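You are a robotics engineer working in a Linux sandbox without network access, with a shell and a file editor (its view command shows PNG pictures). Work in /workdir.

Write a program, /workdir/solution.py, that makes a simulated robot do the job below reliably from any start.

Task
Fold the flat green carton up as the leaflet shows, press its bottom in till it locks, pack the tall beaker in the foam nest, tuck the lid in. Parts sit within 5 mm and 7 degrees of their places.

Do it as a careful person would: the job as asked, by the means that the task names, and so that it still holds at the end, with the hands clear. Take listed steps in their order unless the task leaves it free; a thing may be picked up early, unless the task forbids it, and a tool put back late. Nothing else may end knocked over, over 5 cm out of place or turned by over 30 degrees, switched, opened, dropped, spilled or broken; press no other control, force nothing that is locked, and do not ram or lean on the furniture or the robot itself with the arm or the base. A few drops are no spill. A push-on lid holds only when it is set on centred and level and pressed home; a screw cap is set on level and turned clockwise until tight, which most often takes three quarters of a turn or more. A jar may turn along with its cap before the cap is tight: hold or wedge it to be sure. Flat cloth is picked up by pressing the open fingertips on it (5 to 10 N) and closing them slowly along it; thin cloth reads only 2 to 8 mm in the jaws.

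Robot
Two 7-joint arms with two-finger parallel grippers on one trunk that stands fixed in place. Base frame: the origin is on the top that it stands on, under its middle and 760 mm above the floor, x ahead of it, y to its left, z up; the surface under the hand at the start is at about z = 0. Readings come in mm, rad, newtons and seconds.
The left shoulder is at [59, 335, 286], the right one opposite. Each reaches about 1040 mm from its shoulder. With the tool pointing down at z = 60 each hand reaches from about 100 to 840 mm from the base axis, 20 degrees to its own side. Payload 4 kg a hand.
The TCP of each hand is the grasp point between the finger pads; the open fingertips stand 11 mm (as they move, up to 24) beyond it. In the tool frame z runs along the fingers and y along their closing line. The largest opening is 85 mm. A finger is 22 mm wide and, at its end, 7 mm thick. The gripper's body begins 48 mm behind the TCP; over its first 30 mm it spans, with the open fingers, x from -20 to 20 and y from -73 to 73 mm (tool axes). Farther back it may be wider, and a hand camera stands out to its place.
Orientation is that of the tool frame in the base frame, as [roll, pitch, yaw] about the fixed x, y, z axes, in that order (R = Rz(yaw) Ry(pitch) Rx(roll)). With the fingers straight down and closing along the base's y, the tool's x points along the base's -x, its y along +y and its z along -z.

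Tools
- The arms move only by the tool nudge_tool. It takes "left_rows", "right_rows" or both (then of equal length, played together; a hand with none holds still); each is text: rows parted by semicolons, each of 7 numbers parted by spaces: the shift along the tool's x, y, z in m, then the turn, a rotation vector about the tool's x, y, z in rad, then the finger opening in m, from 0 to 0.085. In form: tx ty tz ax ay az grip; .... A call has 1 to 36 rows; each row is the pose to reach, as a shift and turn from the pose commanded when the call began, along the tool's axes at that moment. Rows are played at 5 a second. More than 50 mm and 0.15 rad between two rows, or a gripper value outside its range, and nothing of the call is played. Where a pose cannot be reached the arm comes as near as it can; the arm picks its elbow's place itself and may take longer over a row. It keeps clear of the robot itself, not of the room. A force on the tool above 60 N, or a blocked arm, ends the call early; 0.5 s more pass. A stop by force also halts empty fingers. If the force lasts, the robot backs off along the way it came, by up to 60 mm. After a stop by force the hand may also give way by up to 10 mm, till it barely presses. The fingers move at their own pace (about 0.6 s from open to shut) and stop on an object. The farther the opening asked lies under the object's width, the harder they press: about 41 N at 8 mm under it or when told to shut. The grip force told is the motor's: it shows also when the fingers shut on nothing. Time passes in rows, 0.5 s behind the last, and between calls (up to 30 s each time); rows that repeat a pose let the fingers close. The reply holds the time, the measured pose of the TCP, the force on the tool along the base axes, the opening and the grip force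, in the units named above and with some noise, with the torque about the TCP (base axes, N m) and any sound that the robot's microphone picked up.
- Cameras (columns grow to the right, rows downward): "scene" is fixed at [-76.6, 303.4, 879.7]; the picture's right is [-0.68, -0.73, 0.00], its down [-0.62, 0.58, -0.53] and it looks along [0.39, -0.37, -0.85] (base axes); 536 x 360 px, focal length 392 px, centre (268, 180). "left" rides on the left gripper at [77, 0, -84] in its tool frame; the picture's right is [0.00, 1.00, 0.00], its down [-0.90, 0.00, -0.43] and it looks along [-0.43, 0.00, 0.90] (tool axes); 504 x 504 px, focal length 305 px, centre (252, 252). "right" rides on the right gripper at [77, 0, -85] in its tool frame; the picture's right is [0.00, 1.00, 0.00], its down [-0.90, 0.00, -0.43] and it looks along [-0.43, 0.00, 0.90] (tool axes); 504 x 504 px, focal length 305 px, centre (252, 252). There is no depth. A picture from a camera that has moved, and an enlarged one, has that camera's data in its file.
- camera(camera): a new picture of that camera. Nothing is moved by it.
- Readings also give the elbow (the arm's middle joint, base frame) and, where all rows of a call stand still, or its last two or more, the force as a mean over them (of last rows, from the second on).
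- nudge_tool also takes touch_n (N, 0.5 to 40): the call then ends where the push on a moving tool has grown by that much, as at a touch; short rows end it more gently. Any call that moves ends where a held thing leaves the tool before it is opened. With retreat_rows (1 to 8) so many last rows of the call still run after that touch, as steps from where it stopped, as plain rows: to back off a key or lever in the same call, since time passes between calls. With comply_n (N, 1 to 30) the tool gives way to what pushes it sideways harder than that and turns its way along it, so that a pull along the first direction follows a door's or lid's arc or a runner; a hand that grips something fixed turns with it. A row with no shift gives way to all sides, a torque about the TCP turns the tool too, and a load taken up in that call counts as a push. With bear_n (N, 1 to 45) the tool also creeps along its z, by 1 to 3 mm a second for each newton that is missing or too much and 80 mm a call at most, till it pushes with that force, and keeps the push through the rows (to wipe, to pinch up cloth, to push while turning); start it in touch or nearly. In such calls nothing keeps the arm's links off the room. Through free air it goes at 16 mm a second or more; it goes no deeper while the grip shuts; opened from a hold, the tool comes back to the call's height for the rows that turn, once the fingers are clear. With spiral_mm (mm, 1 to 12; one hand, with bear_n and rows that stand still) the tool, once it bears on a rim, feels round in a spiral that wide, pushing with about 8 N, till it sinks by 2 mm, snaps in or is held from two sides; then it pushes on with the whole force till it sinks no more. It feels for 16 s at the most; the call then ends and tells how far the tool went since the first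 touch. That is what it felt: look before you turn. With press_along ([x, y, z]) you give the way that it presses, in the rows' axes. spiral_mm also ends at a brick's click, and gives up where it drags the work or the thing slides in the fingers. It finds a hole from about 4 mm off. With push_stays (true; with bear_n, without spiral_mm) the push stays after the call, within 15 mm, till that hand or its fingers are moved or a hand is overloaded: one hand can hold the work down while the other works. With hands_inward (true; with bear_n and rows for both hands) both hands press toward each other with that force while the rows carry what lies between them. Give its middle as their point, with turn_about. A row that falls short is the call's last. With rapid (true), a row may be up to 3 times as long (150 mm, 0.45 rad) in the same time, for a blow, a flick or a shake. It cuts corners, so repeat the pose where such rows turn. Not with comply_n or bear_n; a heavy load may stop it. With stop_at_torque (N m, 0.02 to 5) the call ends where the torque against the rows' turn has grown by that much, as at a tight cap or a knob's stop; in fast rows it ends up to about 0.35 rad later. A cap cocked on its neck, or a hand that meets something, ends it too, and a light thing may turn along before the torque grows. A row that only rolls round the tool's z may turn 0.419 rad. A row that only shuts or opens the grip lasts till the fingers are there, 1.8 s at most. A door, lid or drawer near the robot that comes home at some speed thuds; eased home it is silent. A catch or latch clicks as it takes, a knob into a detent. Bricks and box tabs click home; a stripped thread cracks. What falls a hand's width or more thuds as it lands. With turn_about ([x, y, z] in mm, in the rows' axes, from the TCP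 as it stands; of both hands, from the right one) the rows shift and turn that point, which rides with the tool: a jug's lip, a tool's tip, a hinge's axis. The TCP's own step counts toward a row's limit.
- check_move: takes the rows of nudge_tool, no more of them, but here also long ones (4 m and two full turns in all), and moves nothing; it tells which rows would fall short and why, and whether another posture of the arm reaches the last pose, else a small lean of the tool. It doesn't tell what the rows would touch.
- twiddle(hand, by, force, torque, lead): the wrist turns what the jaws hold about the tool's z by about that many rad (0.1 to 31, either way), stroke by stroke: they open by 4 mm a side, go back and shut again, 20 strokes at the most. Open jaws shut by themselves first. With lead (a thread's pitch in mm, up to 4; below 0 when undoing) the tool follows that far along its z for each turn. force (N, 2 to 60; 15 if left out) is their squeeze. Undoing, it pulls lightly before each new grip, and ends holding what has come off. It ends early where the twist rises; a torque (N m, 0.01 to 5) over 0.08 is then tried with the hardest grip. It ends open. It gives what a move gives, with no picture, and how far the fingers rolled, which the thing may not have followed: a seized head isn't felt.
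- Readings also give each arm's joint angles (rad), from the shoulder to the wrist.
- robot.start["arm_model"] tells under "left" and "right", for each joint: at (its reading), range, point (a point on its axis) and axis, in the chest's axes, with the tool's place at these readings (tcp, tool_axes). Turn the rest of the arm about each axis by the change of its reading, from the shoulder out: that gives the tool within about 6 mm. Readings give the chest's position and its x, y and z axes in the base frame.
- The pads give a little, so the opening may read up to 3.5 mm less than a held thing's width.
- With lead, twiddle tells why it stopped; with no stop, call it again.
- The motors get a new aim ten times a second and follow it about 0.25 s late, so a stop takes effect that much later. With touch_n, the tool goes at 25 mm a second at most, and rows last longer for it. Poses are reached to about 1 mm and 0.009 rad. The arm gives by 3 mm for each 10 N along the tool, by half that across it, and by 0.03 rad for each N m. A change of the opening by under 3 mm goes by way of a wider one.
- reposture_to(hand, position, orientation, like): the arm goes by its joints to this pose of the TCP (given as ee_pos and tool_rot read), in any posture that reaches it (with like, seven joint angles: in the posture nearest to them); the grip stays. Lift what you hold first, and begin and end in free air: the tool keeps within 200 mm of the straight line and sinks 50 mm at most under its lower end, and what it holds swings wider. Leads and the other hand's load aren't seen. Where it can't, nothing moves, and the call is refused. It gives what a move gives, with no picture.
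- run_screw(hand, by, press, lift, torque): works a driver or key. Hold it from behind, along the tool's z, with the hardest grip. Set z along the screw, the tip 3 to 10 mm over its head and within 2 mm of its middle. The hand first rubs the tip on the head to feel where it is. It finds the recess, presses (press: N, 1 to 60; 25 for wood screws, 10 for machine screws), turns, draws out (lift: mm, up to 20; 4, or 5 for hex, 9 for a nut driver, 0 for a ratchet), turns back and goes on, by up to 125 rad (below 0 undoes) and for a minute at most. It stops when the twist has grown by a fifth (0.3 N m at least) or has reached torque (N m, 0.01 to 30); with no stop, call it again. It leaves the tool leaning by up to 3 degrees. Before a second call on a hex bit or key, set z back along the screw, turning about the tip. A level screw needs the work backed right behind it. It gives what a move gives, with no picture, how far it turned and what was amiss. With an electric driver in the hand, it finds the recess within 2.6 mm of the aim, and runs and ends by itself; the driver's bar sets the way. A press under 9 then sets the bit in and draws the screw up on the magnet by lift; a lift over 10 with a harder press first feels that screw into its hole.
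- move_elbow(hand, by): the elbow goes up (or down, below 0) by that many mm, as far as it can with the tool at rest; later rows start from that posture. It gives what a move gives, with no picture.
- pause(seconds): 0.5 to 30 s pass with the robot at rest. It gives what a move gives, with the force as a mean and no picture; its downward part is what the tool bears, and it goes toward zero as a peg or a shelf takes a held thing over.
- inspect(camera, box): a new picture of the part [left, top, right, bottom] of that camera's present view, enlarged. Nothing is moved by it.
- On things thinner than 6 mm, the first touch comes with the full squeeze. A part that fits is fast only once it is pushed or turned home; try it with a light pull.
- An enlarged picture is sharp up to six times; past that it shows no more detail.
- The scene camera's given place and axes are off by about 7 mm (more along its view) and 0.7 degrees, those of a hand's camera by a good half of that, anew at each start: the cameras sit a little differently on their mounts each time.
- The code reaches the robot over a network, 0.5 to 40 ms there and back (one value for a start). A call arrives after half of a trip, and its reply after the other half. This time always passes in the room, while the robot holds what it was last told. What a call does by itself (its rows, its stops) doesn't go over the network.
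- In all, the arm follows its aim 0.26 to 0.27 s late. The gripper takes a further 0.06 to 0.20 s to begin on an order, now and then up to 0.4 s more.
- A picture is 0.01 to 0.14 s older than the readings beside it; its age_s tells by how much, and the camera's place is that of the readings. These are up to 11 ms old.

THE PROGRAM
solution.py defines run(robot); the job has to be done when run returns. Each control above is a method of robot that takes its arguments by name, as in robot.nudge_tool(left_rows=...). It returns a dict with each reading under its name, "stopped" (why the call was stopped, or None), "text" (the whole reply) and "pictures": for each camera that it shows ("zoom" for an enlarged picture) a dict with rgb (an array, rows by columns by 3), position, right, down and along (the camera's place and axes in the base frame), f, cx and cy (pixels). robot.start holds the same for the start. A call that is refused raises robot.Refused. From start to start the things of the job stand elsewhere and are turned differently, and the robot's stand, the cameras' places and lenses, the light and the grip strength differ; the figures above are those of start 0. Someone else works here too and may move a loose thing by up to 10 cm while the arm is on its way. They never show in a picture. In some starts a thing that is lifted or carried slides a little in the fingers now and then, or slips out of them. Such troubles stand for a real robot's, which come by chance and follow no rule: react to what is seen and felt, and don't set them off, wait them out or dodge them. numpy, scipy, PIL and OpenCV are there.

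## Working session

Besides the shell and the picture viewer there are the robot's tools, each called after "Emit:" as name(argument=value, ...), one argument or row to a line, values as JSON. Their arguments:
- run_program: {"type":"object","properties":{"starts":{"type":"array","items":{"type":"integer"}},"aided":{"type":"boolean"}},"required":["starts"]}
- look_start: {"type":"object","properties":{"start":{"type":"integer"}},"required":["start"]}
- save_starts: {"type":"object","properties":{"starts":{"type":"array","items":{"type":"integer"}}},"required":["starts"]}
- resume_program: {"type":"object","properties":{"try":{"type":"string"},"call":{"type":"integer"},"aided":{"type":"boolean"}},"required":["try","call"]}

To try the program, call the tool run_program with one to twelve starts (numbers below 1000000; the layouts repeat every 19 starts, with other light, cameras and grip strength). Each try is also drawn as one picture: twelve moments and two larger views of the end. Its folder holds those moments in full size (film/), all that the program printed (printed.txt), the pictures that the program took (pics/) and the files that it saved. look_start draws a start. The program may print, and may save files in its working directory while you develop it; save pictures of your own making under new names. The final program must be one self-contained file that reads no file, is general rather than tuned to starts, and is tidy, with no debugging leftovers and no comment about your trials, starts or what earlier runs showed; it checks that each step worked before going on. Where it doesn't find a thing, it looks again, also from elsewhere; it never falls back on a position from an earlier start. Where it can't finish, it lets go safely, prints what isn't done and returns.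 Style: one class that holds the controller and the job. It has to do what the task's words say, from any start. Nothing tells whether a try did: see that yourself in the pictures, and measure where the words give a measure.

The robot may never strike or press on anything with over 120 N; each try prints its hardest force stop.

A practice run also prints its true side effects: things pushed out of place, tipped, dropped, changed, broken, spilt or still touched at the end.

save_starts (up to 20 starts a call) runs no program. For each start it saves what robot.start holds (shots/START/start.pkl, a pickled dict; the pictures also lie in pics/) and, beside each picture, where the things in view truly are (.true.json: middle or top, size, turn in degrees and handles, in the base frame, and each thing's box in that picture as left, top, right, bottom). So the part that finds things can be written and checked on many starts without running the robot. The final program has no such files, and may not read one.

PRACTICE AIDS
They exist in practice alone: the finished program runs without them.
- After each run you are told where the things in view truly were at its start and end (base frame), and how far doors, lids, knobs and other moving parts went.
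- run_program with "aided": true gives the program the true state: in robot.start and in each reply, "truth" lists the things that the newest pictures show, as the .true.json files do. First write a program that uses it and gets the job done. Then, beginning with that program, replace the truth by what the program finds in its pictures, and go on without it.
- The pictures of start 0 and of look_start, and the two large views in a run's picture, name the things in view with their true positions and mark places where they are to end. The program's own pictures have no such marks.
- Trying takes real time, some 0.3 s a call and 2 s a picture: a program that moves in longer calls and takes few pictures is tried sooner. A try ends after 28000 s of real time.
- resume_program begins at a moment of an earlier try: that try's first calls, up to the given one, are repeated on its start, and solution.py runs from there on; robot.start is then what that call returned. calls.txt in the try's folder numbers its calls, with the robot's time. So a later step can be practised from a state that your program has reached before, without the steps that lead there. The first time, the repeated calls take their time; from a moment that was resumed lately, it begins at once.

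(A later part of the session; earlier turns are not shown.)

View /workdir/runs/080_start8023/film.png

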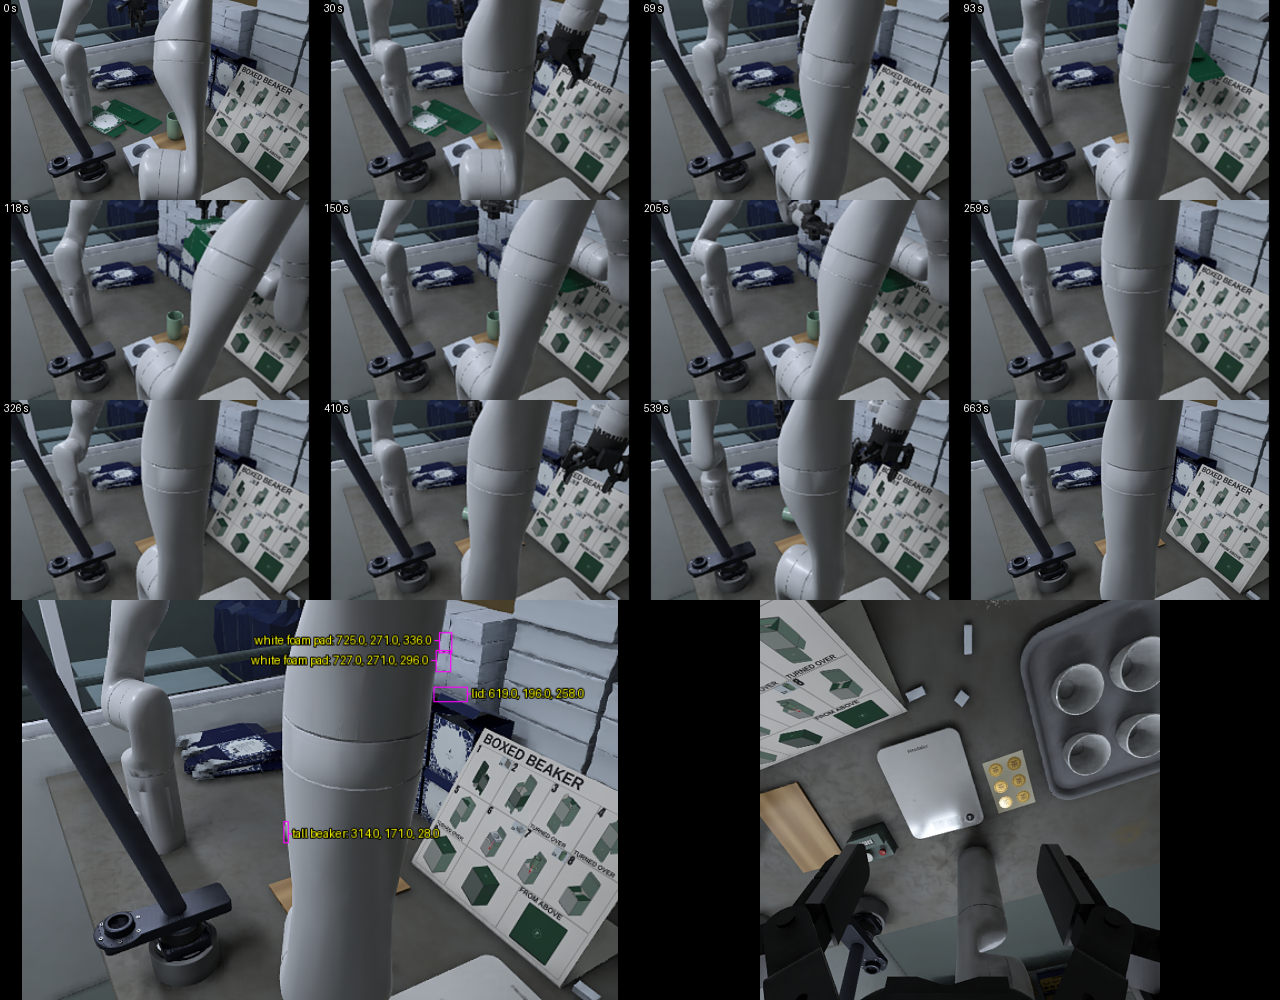

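```bash
cd /workdir && cat src/30_job.py
```

```text
    # ------------------------------------------------------------------ the flat carton

    def survey(self):
        """Looks over the table with both hands from four sides each, from other places each time."""
        loaded = any(self.holding.values())
        offset = np.array([(0, 0, 0), (-50, 70, 0), (40, -70, 0)])[(self.tries['survey'] - 1) % 3] + 40 * Z * loaded
        targets, views, loads = {'left': offset + (360, 270, 0), 'right': offset + (350, -80, 0)}, [], []
        outward = {'left': 1, 'right': -1}
        wound = {hand: -outward[hand] * np.sign(self.joints(hand)[6]) for hand in HANDS}
        for yaw, ahead, aside, distance in ((115, 0, 0, 385), (70, 18, 0, 340), (25, 0, 0, 400), (-20, 0, 15, 350)):
            poses = {hand: shift(targets[hand]) @ spin([-aside * outward[hand], ahead, 0]) @ shift(Z * distance)
                     @ downward(heading(targets[hand] - self.shoulder(hand)) + yaw * wound[hand]) for hand in HANDS}
            if not views:
                for hand in HANDS:
                    self.travel(hand, poses[hand], None if self.holding[hand] else 85, height=360)
            self.play({hand: [pose] for hand, pose in poses.items()})
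            for hand in HANDS:
                self.raise_elbow(hand)
            self.reading = self.robot.pause(seconds=0.5)
            views += [self.look(hand) for hand in HANDS]
            loads += [self.load(hand) for hand in HANDS]
        for hand, own in zip(HANDS, (views[::2], views[1::2])):
            if hand not in self.table_colour:
                self.balance(own)
            if self.misfit[hand] > 0.25 and not loaded:
                self.calibrate([self.develop(view) for view in own])
        if max(self.misfit.values()) > 0.35 and self.tries['survey'] < 3:
            raise RuntimeError('the pictures do not fit together')
        missing = self.find_things([self.develop(view, load) for view, load in zip(views, loads)])
        self.free = self.free_table(views)
        if self.standing():
            self.travel('right', self.PARK['right'])
            if not loaded:
                self.inspect_box(*self.guesses)
        for kind in missing:
            if not self.standing():
                raise RuntimeError('the %s is not seen on the table' % kind)
            self.see_packed(kind, trusted=kind == self.released)
        self.surveyed = True

    @staticmethod
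    def leg_grip(pose, side, tilt):
        """The hand on the edges of the notched flap's inner leg, its fingertips just over the table."""
        spot = carried(pose, (-40.2, -119.5 + 0.2 * max(0, tilt), 0))
        return (shift(spot[:2], 1.4 + 11 * sin(abs(tilt))) @ spin(Z * heading(pose[:3, 0])) @ spin(X * tilt)
                @ aimed(-Z, side * X) @ shift(-24 * Z))

    def plan_pick(self, ways):
        """The grip on the flat carton and which of these ways it should be slid before."""
        pose, options = self.carton.pose, []
        rim = carried(pose, [np.r_[a + (b - a) * part, 0] for a, b in zip(self.FOOTPRINT, np.roll(self.FOOTPRINT, 1, 0))
                             for part in (0, 1 / 3, 2 / 3)])
        for way in ways:
            length = np.linalg.norm(way)
            swept = self.room(self.free, rim + np.linspace(0, 1, 9)[:, None, None] * way)
            crowding = np.maximum(0, np.minimum(swept[0], 12) - swept).max(0).sum()
            for side, tilt in itertools.product((1, -1), (0, -8, 8, -15, 15, -22, 22)):
                cost = 30 * (length > 0) + 0.3 * length + 5 * crowding + 0.1 * tilt ** 2 + 15 * (side < 0)
                options.append((cost, shift(way) @ self.leg_grip(pose, side, tilt), (way, side, tilt)))
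        return self.choose('left', options, 48)[1]

    def slide_carton(self, way):
        """Slides the flat carton with two fingertips pressed on it."""
        pose, options = self.carton.pose, []
        for spot, yaw, lean in itertools.product(((-45, 0), (-100, 0), (-100, 70), (0, 0)), range(0, 360, 45),
                                                 (0, 12, 24)):
            middle = carried(pose, (*spot, 0)) * [1, 1, 0]
            tool = shift(middle) @ downward(yaw) @ spin(Y * lean) @ shift(-tip_reach(60) * Z)
            if self.in_reach('left', shift(way) @ tool):
                options.append((lean + 0.3 * np.hypot(spot[0] + 45, spot[1]), tool, None))
        tool, _ = self.choose('left', options, 60, height=200)
        self.travel('left', shift(Z * 25) @ tool, 60, height=200)
        if not self.feel('left', shift(-2 * Z) @ tool, limit=4, speed=3):
            raise RuntimeError('the fingertips did not meet the carton')
        self.move('left', shift(way) @ self.aim['left'], speed=10, bear_n=5,
                  press_along=(-tool[2, :3]).tolist())
        self.settle()
        self.move('left', shift(Z * 120) @ self.aim['left'])
        self.carton.pose = shift(way) @ pose

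    def inspect_flat(self):
        """Looks at the flat carton from above and measures where it lies."""
        middle = carried(self.carton.pose, (-45, 0, 0))
        options = [(abs(lean) + 0.1 * angle_between(downward(yaw)[:3, 0], self.aim['left'][:3, 0]),
                    self.viewpoint(middle, spin(Y * lean)[:3, :3] @ -Z, downward(yaw)[:3, 1], 380), None)
                   for yaw in range(0, 360, 45) for lean in (0, 15, 30)]
        self.travel('left', self.choose('left', options, 85, height=200)[0], 85, height=200)
        self.see_carton([self.look('left')], 'lying')

    def grasp(self, hand, kind):
        self.move(hand, *[self.WIDTHS[kind][0]] * 3)
        self.holding[hand] = kind
        if not self.holds(hand):
            raise RuntimeError('the fingers did not get the %s' % kind)

    def holds(self, hand):
        """Whether the hand still has what it took. The carton's wall is too thin to be felt, so it is looked for."""
        if hand == 'right' and self.holding[hand] == 'carton':
            return (self.look(hand).evidence['carton'] > 0).mean() > 0.035
        _, least, most = self.WIDTHS[self.holding[hand]]
        return least < self.opening(hand) < most

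    def pick_carton(self):
        self.travel('right', self.AIR @ shift(-30, 200, 110) @ spin(X * 45) @ aimed(-Y, Z), 70)
        ways = [np.array([x, y, 0.]) for x in range(-90, 240, 15) for y in range(-90, 91, 30)]
        for attempt in range(4):
            way, side, tilt = self.plan_pick(ways if attempt < 3 else [np.zeros(3)])
            if not way.any():
                break
            self.slide_carton(way)
            self.inspect_flat()
        self.travel('left', shift(Z * 70) @ self.leg_grip(self.carton.pose, side, tilt), 48, height=200)
        self.settle()
        self.see_carton([self.look('left')], 'lying')
        grip = self.leg_grip(self.carton.pose, side, tilt)
        self.arrive('left', shift(Z * 14) @ grip, speed=20)
        if self.feel('left', shift(Z * 0.5) @ grip, limit=5):
            raise RuntimeError('the fingers met something over the table')
        self.grasp('left', 'carton')
        held = inverse(self.carton.pose) @ self.aim['left']
        self.move('left', shift(Z * 60) @ self.aim['left'], speed=15)
        self.move('left', self.lifted('left', grip, 415), speed=35)
        goal = self.AIR @ shift(-60 * Y) @ spin(9 * X) @ shift(60 * Y) @ held
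        self.raise_elbow('left')
        self.travel('left', placed((390, 110, 420), self.AIR @ held), lead=0.4)
        self.move('left', goal, turn=5)
        self.carton.pose = self.AIR.copy()
        self.carton.angles.update(tube=10, notched=9)

    # ------------------------------------------------------------------ the tube and its bottom

    def entry(self, across, depth, level, pitch, opening):
        """The right hand with the tip of its lower pad so deep in the tube's open end."""
        return (self.carton.pose @ shift(across, 60 - depth, level) @ spin(X * pitch)
                @ aimed(-Y, Z) @ shift(0, opening / 2, -tip_reach(opening)), opening)

    def open_tube(self):
        """The right hand pries the tube open with a finger, slides it into the corner, which squares it, and grips.

        The finger stays slanted until the tube is half open, so that its knuckle clears the rim."""
        self.travel('right', *self.entry(-30, -85, 90, 16, 70), height=480)
        self.settle()
        views = [self.look('right')]
        self.move('right', self.entry(-30, -70, 25, 16, 70), speed=25)
        self.settle()
        self.see_carton(views + [self.look('right')], 'lifted', *(dict(tube=angle) for angle in (10, 40, 70)))
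        path = [self.entry(-30, depth, level, 35, 36) for depth, level in ((-35, 20), (-10, 3), (0, -5))]
        path += [self.entry(across, length * cos(pitch), -2.5 - length * sin(pitch), pitch, min(36, 6 + 1.1 * pitch))
                 for across, length, pitch in ((-30, 32, 35), (24, 32, 35), (24, 40, 27), (24, 48, 20), (24, 55, 12),
                                               (24, 60, 5), (30, 60, 0))]
        self.move('right', path[0], speed=20)
        self.arrive('right', path[1][0], speed=10)
        self.move('right', *path[2:], speed=5, turn=3.6)
        self.move('right', self.entry(38, 60, -2, 0, 5), speed=3)
        self.feel('right', self.entry(45.5, 60, -2, 0, 5), limit=3, speed=1.5)
        self.move('right', 0, 0, 0)
        self.see_carton([self.look(hand) for hand in HANDS], 'shared', dict(tube=89, dust1=-15), dict(tube=20))
        if self.carton.angles['tube'] < 75:
            self.carton.angles.update(dust1=0)
            self.move('right', 6, 6, *path[::-1], speed=5, turn=3.6)
            raise RuntimeError('the tube did not open')
        self.holding.update(left=None, right='carton')
        self.move('left', 44, 44)
        self.move('left', shift(0, 55, 35) @ self.aim['left'], speed=20)
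        self.carton.angles.update(notched=3)

    def poke(self, across, out, level):
        """The left hand's shut fingers pointing at the bottom, their tip so far out of it."""
        return self.carton.pose @ shift(across, -60 - out - 23.5, level) @ aimed(Y, X)

    def check_bottom(self, *guesses):
        """Measures the held carton from its bottom end and turns it back if it has moved in the grip."""
        views = [self.look('right')]
        for pose in (self.poke(0, 115, -70), self.poke(0, 85, 35) @ spin(Y * -38)):
            self.move('left', (pose, 0), speed=30)
            self.settle()
            views.append(self.look('left'))
        self.see_carton(views, 'held', *guesses)
        self.see_lock(views[-1])
        self.move('left', self.poke(0, 115, 10), speed=30)
        if np.linalg.norm(turn_of(inverse(self.AIR) @ self.carton.pose)) > 5:
            self.move('right', self.AIR @ inverse(self.carton.pose) @ self.aim['right'], speed=10, turn=3)
            self.carton.pose = self.AIR.copy()

    def fold_notched(self):
        """Pushes the notched flap into the tube in line with the right hand's grip, then creases it from its middle."""
        arc = [self.poke(36 * np.clip((135 - angle) / 30, 0, 1), radius * cos(angle), 11 - radius * sin(angle))
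               for angle in range(0, 136, 15) for radius in [38 if angle < 110 else 32]]
        self.move('left', self.poke(36, 115, 22), self.poke(36, 46, 22), speed=30)
        self.move('left', *arc[:6])
        self.move('left', *arc[6:8], speed=4)
        self.move('left', *arc[8:], arc[-1], arc[-1], speed=10)
        self.move('left', self.poke(0, 0, -40), self.poke(0, 80, -40), speed=20)

    def fold_hook(self, side):
        arc = [self.poke(side * (59 - 32 * sin(angle) - 14 * np.clip(angle / 60 - 1, 0, 1)), 32 * cos(angle), -76)
               for angle in range(0, 166, 15)]
        self.move('left', self.poke(side * 72, 78, -76), self.poke(side * 72, 32, -76), speed=25)
        self.move('left', *arc, arc[-1], arc[-1], speed=8)
        self.reading = self.robot.pause(seconds=5)
        self.move('left', arc[-3], arc[-5], self.poke(side * 18, 78, -76), speed=20)

    def press_tongue(self, depth):
        """Folds the tongue over the hooked flaps and presses the bottom in until the tab slips under the notch.

        A rub to the side squares the tube, whose walls may pinch the notched flap.
        Tells whether the tongue got past the hooked flaps."""
        arc = [self.poke(12, 48 * cos(angle), 48 * sin(angle) - 108) for angle in range(0, 91, 10)]
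        self.move('left', self.poke(12, 85, -118), self.poke(12, 48, -118), speed=25)
        if self.feel('left', *arc[:5], limit=8, speed=4):
            self.move('left', self.poke(12, 85, -118), speed=15)
            return False
        self.move('left', *arc[5:], speed=8)
        self.feel('left', self.poke(12, -depth, -60), limit=12, speed=3)
        self.move('left', *(shift(self.carton.pose[:3, 0] * aside) @ self.aim['left'] for aside in (4, 0)), speed=0.8)
        self.move('left', self.poke(12, 40, -60), speed=15)
        return True

    def square_tube(self):
        """Turns the carton back in the right hand's grip, so that the finger inside holds the tube square again."""
        turned = turn_of(inverse(self.carton.pose) @ self.aim['right'] @ inverse(aimed(-Y, Z)))[2]
        self.move('left', self.poke(-76, 70, -20), self.poke(-76, -12, -20), speed=20)
        self.feel('left', self.poke(np.clip(turned, 1, 5) - 60, -12, -20), limit=7, speed=2)
        self.move('left', self.poke(-76, -12, -20), self.poke(-76, 70, -20), speed=20)

    def fold_bottom(self):
        """Folds the four flaps in the leaflet's order, each until it is seen to stay."""
        self.travel('left', self.poke(0, 130, 0), 0)
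        self.check_bottom()
        presses, passed = [24, 24, 22, 20, 18], True
        for _ in range(10):
            folds = self.carton.angles
            if folds['tongue'] > 80:
                return
            slack = [side for side, name in ((1, 'hook1'), (-1, 'hook2')) if folds[name] < (74 if passed else 180)]
            if folds['notched'] < 65:
                self.fold_notched()
                self.check_bottom(*(dict(notched=angle) for angle in (40, 96, 165)))
            elif slack and folds['tongue'] < 25:
                for side in slack:
                    self.fold_hook(side)
                passed = True
                self.check_bottom(*(dict(notched=notched, hook1=one, hook2=other) for notched, one, other
                                    in ((95, 90, 90), (120, 90, 150), (95, 40, 90), (95, 90, 40))))
            elif presses:
                if passed and folds['tongue'] > 25:
                    self.square_tube()
                    self.check_bottom()
                passed = self.press_tongue(presses.pop())
                self.check_bottom(dict(notched=100, hook1=84, hook2=84, tongue=60 if passed else 10),
                                  dict(notched=91, hook1=91, hook2=91, tongue=91))
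        if self.carton.angles['tongue'] <= 80:
            raise RuntimeError('the bottom did not lock')

    def box_spots(self, spots):
        """Looks at the table once more and gives each spot a cost as a place for the box."""
< truncated lines 258-289 >
...n.angles.update(tube=90, notched=90, hook1=90, hook2=90, tongue=90, dust1=-8)
        self.inspect_box()

    # ------------------------------------------------------------------ packing

    def box(self, across, front, up, turn=None):
        """A pose over the standing box, from the middle of its rim. The fingers point down and close front to back."""
        return self.carton.pose @ shift(across, 60.5 + up, front - 49) @ (aimed(-Y, -Z) if turn is None else turn)

    def inspect_box(self, *guesses):
        """Looks into the standing box from its front."""
        pose = self.carton.pose
        self.travel('left', self.viewpoint(self.box(0, 0, 0)[:3, 3], pose[:3, :3] @ [0, -1, -0.5],
                                           downward(heading(pose[:3, 2]))[:3, 1], 300), 85)
        self.settle()
        view = self.look('left')
        self.see_carton([view], 'standing', *guesses)
        return view

    def overlook(self, turn):
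        """Looks straight down into the box past what the left hand holds, with the tool turned this way."""
        self.travel('left', placed((*self.box(0, 0, 0)[:2, 3], 430), turn) @ shift(-self.MOUNT[:3, 3]), height=340)
        self.settle()
        return self.look('left')

    def flare_flaps(self):
        """Bends both dust flaps outward at once by opening the hand between them."""
        turn = aimed(-Y, -X)
        self.travel('left', self.box(0, 10, 120, turn), 40)
        self.move('left', self.box(0, 10, -8, turn), speed=25)
        self.move('left', 55, 65, 75, 85, 85)
        self.reading = self.robot.pause(seconds=3)
        self.move('left', 40, 40, self.box(0, 10, 130, turn), speed=25)
        self.inspect_box(dict(dust1=-16, dust2=-16))

    def nest_grip(self, side, roll, lean):
        return self.nest @ shift(0, side * 37.2, 8) @ spin(Y * lean) @ aimed(-Z, -Y * side * roll) @ shift(-23 * Z)

    def pick_nest(self):
        """Takes the nest by its wall, one finger in the hole."""
        options = [(abs(way[2]) * 2, self.nest_grip(*way), way)
                   for way in itertools.product((1, -1), (1,), (0, -10, 10, -20, 20, -30, 30))]
        grip, way = self.choose('left', options, 42, ignore=('nest',), height=self.CRUISE)
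        self.travel('left', shift(Z * 110) @ grip, 42)
        self.settle()
        self.see_nest([self.look('left')])
        grip = self.nest_grip(*way)
        self.arrive('left', shift(Z * 30) @ grip, speed=25)
        if self.feel('left', grip, limit=5):
            raise RuntimeError('a finger landed on the nest')
        self.grasp('left', 'nest')
        self.held = inverse(self.aim['left']) @ self.nest @ spin(Z * (90 - 90 * way[0]))
        self.held[1, 3] = np.copysign(37.2, self.held[1, 3])
        self.move('left', shift(Z * 40) @ self.aim['left'], speed=15)

    def pick_tipped_nest(self):
        """Takes a nest that has fallen on a side across its thickness."""
        def grip(roll, lean):
            return shift(self.nest[:3, 3]) @ aimed(-Z, self.nest[:3, 2] * roll) @ spin(Y * lean) @ shift(-45 * Z)

        options = [(abs(way[1]), grip(*way), way) for way in itertools.product((1, -1), (0, -15, 15, -30, 30))]
        pose, way = self.choose('left', options, 72, ignore=('nest',), height=self.CRUISE)
        self.travel('left', pose @ shift(-130 * Z), 72)
        self.settle()
        self.see_nest([self.look('left')])
        self.move('left', grip(*way) @ shift(-45 * Z), speed=20)
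        if self.feel('left', grip(*way), limit=4):
            raise RuntimeError('a finger landed on the nest')
        self.grasp('left', 'tipped nest')
        self.held = inverse(self.aim['left']) @ self.nest

    def lay_nest(self):
        """Sets the tipped nest on an edge, leaning so far that it falls on its back when it is let go."""
        edge = unit(np.cross(Z, self.held[:3, 2])) @ self.held[:3, :3]
        self.nest = self.put_down('left', shift(54 * Z) @ spin(-40 * edge))
        self.surveyed = False

    def insert_nest(self):
        """Lowers the nest into the box, its front edge first, as far as the fingers go and lets it slide down."""
        def over(front, up, tilt):
            return self.box(0, front, up, spin(X * tilt) @ aimed(Y, Z)) @ inverse(self.held)

        view = self.overlook(over(0, 0, 0))
        self.nest = self.aim['left'] @ self.held
        self.see_nest([view], held=True)
        self.held = inverse(self.aim['left']) @ self.nest
        self.see_carton([self.develop(view, self.load('left'))], 'standing')
        self.move('left', over(25, 160, 6), over(12, 75, 6), speed=20)
        self.arrive('left', over(12, 47, 6), speed=10)
        self.move('left', over(12, 35, 6), over(-0.5, 34, 6), speed=5)
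        self.feel('left', over(-0.5, 24.5, 6), over(3.5, 23.5, 6), over(3, 14, 6), over(0.5, 4, 2), over(0, -8, 0),
                  limit=4, speed=3)
        self.nest = self.aim['left'] @ self.held
        if self.nest[2, 3] > 122:
            raise RuntimeError('the nest caught on the rim')
        self.holding['left'], self.released = None, 'nest'
        self.move('left', 40, 40, 40)
        self.move('left', shift(Z * 120) @ self.aim['left'], speed=25)
        self.see_packed('nest')

    def beaker_grip(self, yaw):
        return shift(self.beaker[:2, 3], self.beaker[2, 3] + 43) @ downward(yaw)

    def takes_upright(self, spot):
        """Whether the left hand can take a beaker that stands on this spot from above."""
        return all(self.in_reach('left', shift(spot[:2], height) @ downward(0)) for height in (70, 270))

    def tipped_grip(self, slant, roll):
        """Across the tipped beaker, the tool so many degrees from its axis."""
        axis = self.beaker[:3, 2]
        across = unit(np.cross(axis, Z + 1e-3 * X))
        return (shift(carried(self.beaker, 10 * Z)) @ spin(across * slant) @ aimed(-axis, across * roll)
                @ shift(-10 * Z))

    def pick_tipped_beaker(self):
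        """Takes a beaker that is tipped, or too far off for the left hand, from its side.

        The nearer hand tries first, then they take turns."""
        hand = HANDS[(int(self.beaker[1, 3] < -20) + self.tries['pick_tipped_beaker'] - 1) % 2]
        self.travel(HANDS[hand == 'left'], self.PARK[HANDS[hand == 'left']], 85)
        options = [(abs(slant - 45) + 3 * max(0, slant - 60) + 15 * (roll < 0), self.tipped_grip(slant, roll),
                    (slant, roll)) for slant in (30, 40, 50, 60, 70, 80, 90) for roll in (1, -1)]
        grip, way = self.choose(hand, options, 85, ignore=('beaker',), height=self.CRUISE)
        self.travel(hand, grip @ shift(-110 * Z), 85)
        self.settle()
        self.see_beaker([self.look(hand)], 'aslant')
        grip = self.tipped_grip(*way)
        self.arrive(hand, grip @ shift(-55 * Z), speed=20)
        if self.feel(hand, grip, limit=5):
            raise RuntimeError('a finger met something beside the beaker')
        self.grasp(hand, 'tipped beaker')
        self.held = inverse(self.aim[hand]) @ self.beaker
        self.move(hand, shift(Z * 20) @ self.aim[hand] @ shift(-20 * Z), speed=10)

    def put_down(self, hand, stance):
        """Lets go of a thing on a free spot that the left hand reaches. The stance is its pose over that spot."""
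        spots, room = self.free_spots()
        costs = -2 * np.minimum(room, 70) + 0.05 * np.linalg.norm(spots - [300, 0, 0], axis=1)
        best = [k for k in np.argsort(costs) if self.takes_upright(spots[k])][:40]
        places = [(costs[k], shift(spots[k]) @ spin(Z * yaw) @ stance @ inverse(self.held), None)
                  for k in best for yaw in range(0, 360, 30)]
        options = [option for option in places if self.in_reach(hand, shift(Z * 30) @ option[1] @ shift(-80 * Z))]
        place, _ = self.choose(hand, options, 85, ignore=self.holding[hand].split(), height=260)
        self.travel(hand, shift(Z * 25) @ place, height=260)
        self.settle()
        self.feel(hand, shift(-16 * Z) @ place, limit=3, speed=3)
        pose, self.holding[hand] = self.aim[hand] @ self.held, None
        self.move(hand, 85, 85, 85)
        self.move(hand, self.aim[hand] @ shift(-75 * Z), speed=20)
        return pose

    def stand_beaker(self):
        hand = HANDS[bool(self.holding['right'])]
        self.beaker = self.put_down(hand, shift(54 * Z))
        self.settle()
        self.see_beaker([self.look(hand)], 'aslant')
        if hand == 'right':
            self.travel(hand, self.PARK[hand])

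    def pick_beaker(self):
        options = [(0.05 * angle_between(downward(yaw)[:3, 0], Y), self.beaker_grip(yaw), yaw)
                   for yaw in range(0, 360, 30)]
        grip, yaw = self.choose('left', options, 80, ignore=('beaker',), height=self.CRUISE)
        self.travel('left', shift(Z * 110) @ grip, 80)
        self.settle()
        self.beaker = shift(self.beaker[:3, 3])
        self.see_beaker([self.look('left')], 'upright')
        grip = self.beaker_grip(yaw)
        self.arrive('left', shift(Z * 25) @ grip, speed=25)
        if self.feel('left', grip, limit=4):
            raise RuntimeError('a finger landed on the beaker')
        self.grasp('left', 'beaker')
        self.held = inverse(self.aim['left']) @ self.beaker
        self.held[1, 3] = 0
        self.move('left', shift(Z * 30) @ self.aim['left'], speed=15)

    def insert_beaker(self):
        """Lowers the beaker into the nest until it stands on the floor of the hole."""
        turn = downward(heading(self.carton.pose[:3, 2]) - 45)
        view = self.overlook(turn)
        self.beaker = self.aim['left'] @ self.held
        self.see_beaker([view], 'held')
        self.held = inverse(self.aim['left']) @ self.beaker
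        self.see_carton([self.develop(view, self.load('left'))], 'standing')
        foot = carried(self.held, -46 * Z)

        def over(height, front=0):
            return placed((*self.box(0, front, 0)[:2, 3], height), turn) @ shift(-foot)

        self.move('left', over(255, 25), over(170, 14), over(75, 14), speed=20)
        self.arrive('left', over(62), speed=10)
        touched = self.feel('left', over(2), limit=5)
        if not touched or carried(self.aim['left'], foot)[2] > 28:
            raise RuntimeError('the beaker did not come to stand in the nest')
        self.holding['left'], self.released = None, 'beaker'
        self.move('left', 66, 66, 66)
        self.move('left', shift(Z * 140) @ self.aim['left'], speed=20)
        self.see_packed('beaker')

    # ------------------------------------------------------------------ the lid

    def at_crease(self, lid, tool, out, opening, aside=0):
        """Fingertips so far from the tuck's crease; lid and tool rise by these angles from the box's front."""
        def towards(angle):
            return Z * cos(angle) + Y * sin(angle)

        spot = towards(lid) * 98 + towards(tool) * (out + tip_reach(opening)) + towards(tool + 90) * aside
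        return self.box(0, -49, 0, shift(spot) @ aimed(-towards(tool), towards(tool + 90))), opening

    def bend_tuck(self):
        """Pinches the tuck and swings the lid back under it, so that it stays folded about square."""
        lid = 90 - self.carton.angles['lid']
        tool = lid - self.carton.angles['tuck']
        self.travel('left', *self.at_crease(lid, tool, 45, 36), height=260)
        self.move('left', self.at_crease(lid, tool, 11, 36), speed=10)
        self.move('left', 0, 0, 0)
        for parts in np.linspace(0, 1, 12).reshape(6, 2):
            swing = [self.at_crease(lid + (150 - lid) * part, tool * (1 - part), 11, 0) for part in parts]
            self.move('left', *swing, speed=15)
            self.raise_elbow('left')
        self.reading = self.robot.pause(seconds=5)
        self.move('left', self.at_crease(140, 15, 11, 0), self.at_crease(128, 32, 11, 0), speed=10)
        self.move('left', self.at_crease(128, 32, 11, 30), self.at_crease(128, 32, 70, 30), speed=15)
        self.inspect_box(dict(lid=-35, tuck=84), dict(lid=-30, tuck=0), {})

    def fold_dust_flaps(self):
        for side, name in ((1, 'dust1'), (-1, 'dust2')):
            if self.carton.angles[name] < 35:
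                self.fold_dust_flap(side)
        self.inspect_box(*(dict(dust1=one, dust2=other) for one, other in ((53, 53), (53, 0), (0, 53))))

    def fold_dust_flap(self, side):
        turn = aimed(-Y, -X)
        arc = [self.box(side * (60 - 30 * sin(angle) - 14 * np.clip(angle / 40 - 1.5, 0, 1)), 15,
                        30 * cos(angle) + 23.5, turn) for angle in (0, 20, 40, 60, 80, 95, 108, 108)]
        self.move('left', (self.box(side * 82, 15, 100, turn), 0), self.box(side * 82, 15, 54, turn), speed=25)
        self.move('left', *arc, speed=12)
        self.move('left', self.box(side * 15, 15, 100, turn), speed=25)

    def claw(self, lid, gap=40):
        """The rear fingertip on the lid, which rises by this angle, and the front one before the tuck.

        Shutting fingers would kick the box away, so they stay 40 mm open and roll until their corners leave the gap."""
        tool = np.clip(lid + 60, 70, 90)
        lean = max(0, tool - lid)
        roll = np.degrees(np.arccos(gap / np.hypot(40, 22))) - heading((40, 22))
        return self.at_crease(lid, tool, -28 * cos(lean), 40, 28 * sin(lean) - gap / 2)[0] @ spin(Z * roll)

    def steer_tuck(self):
        """Nips the tuck inward where its edge is past the dust flaps but still over the rim, and lowers it.

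        Tells whether it went in: only then does the front finger come down on the rim."""
        self.move('left', self.claw(14, 32), speed=4, turn=3)
        self.arrive('left', self.claw(9.4, 30), speed=2, turn=2)
        self.move('left', self.claw(7.7, 24), speed=1, turn=1.5)
        touched = self.feel('left', self.claw(-0.5, 24), limit=3, speed=1)
        return touched and self.aim['left'][2, 3] < self.claw(5, 24)[2, 3]

    def close_lid(self):
        """Pushes the lid over, steers the tuck in behind the front wall and presses it home."""
        lid, pressed = 90 - self.carton.angles['lid'], False
        self.travel('left', shift(Z * 70) @ self.claw(lid + 8), 40, height=290)
        self.move('left', *(self.claw(angle) for angle in np.linspace(lid + 8, 24, 11)), speed=15)
        if self.steer_tuck():
            self.move('left', self.claw(4.5), speed=2, turn=3)
            self.feel('left', shift(-8 * Z) @ self.claw(0), limit=8, speed=2)
            self.settle(4)
            pressed = self.aim['left'][2, 3] < self.claw(0)[2, 3]
        else:
            self.move('left', self.claw(18), speed=3, turn=3)
        self.move('left', shift(Z * 80) @ self.aim['left'], speed=20)
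        self.inspect_box(dict(lid=89, tuck=90, dust1=89, dust2=89), dict(lid=72, tuck=80, dust1=75, dust2=75),
                         dict(lid=48, tuck=78, dust1=60, dust2=60))
        self.closed = pressed and self.carton.angles['lid'] > 81
        if not self.closed:
            print('close lid: the tuck did not go in')
```

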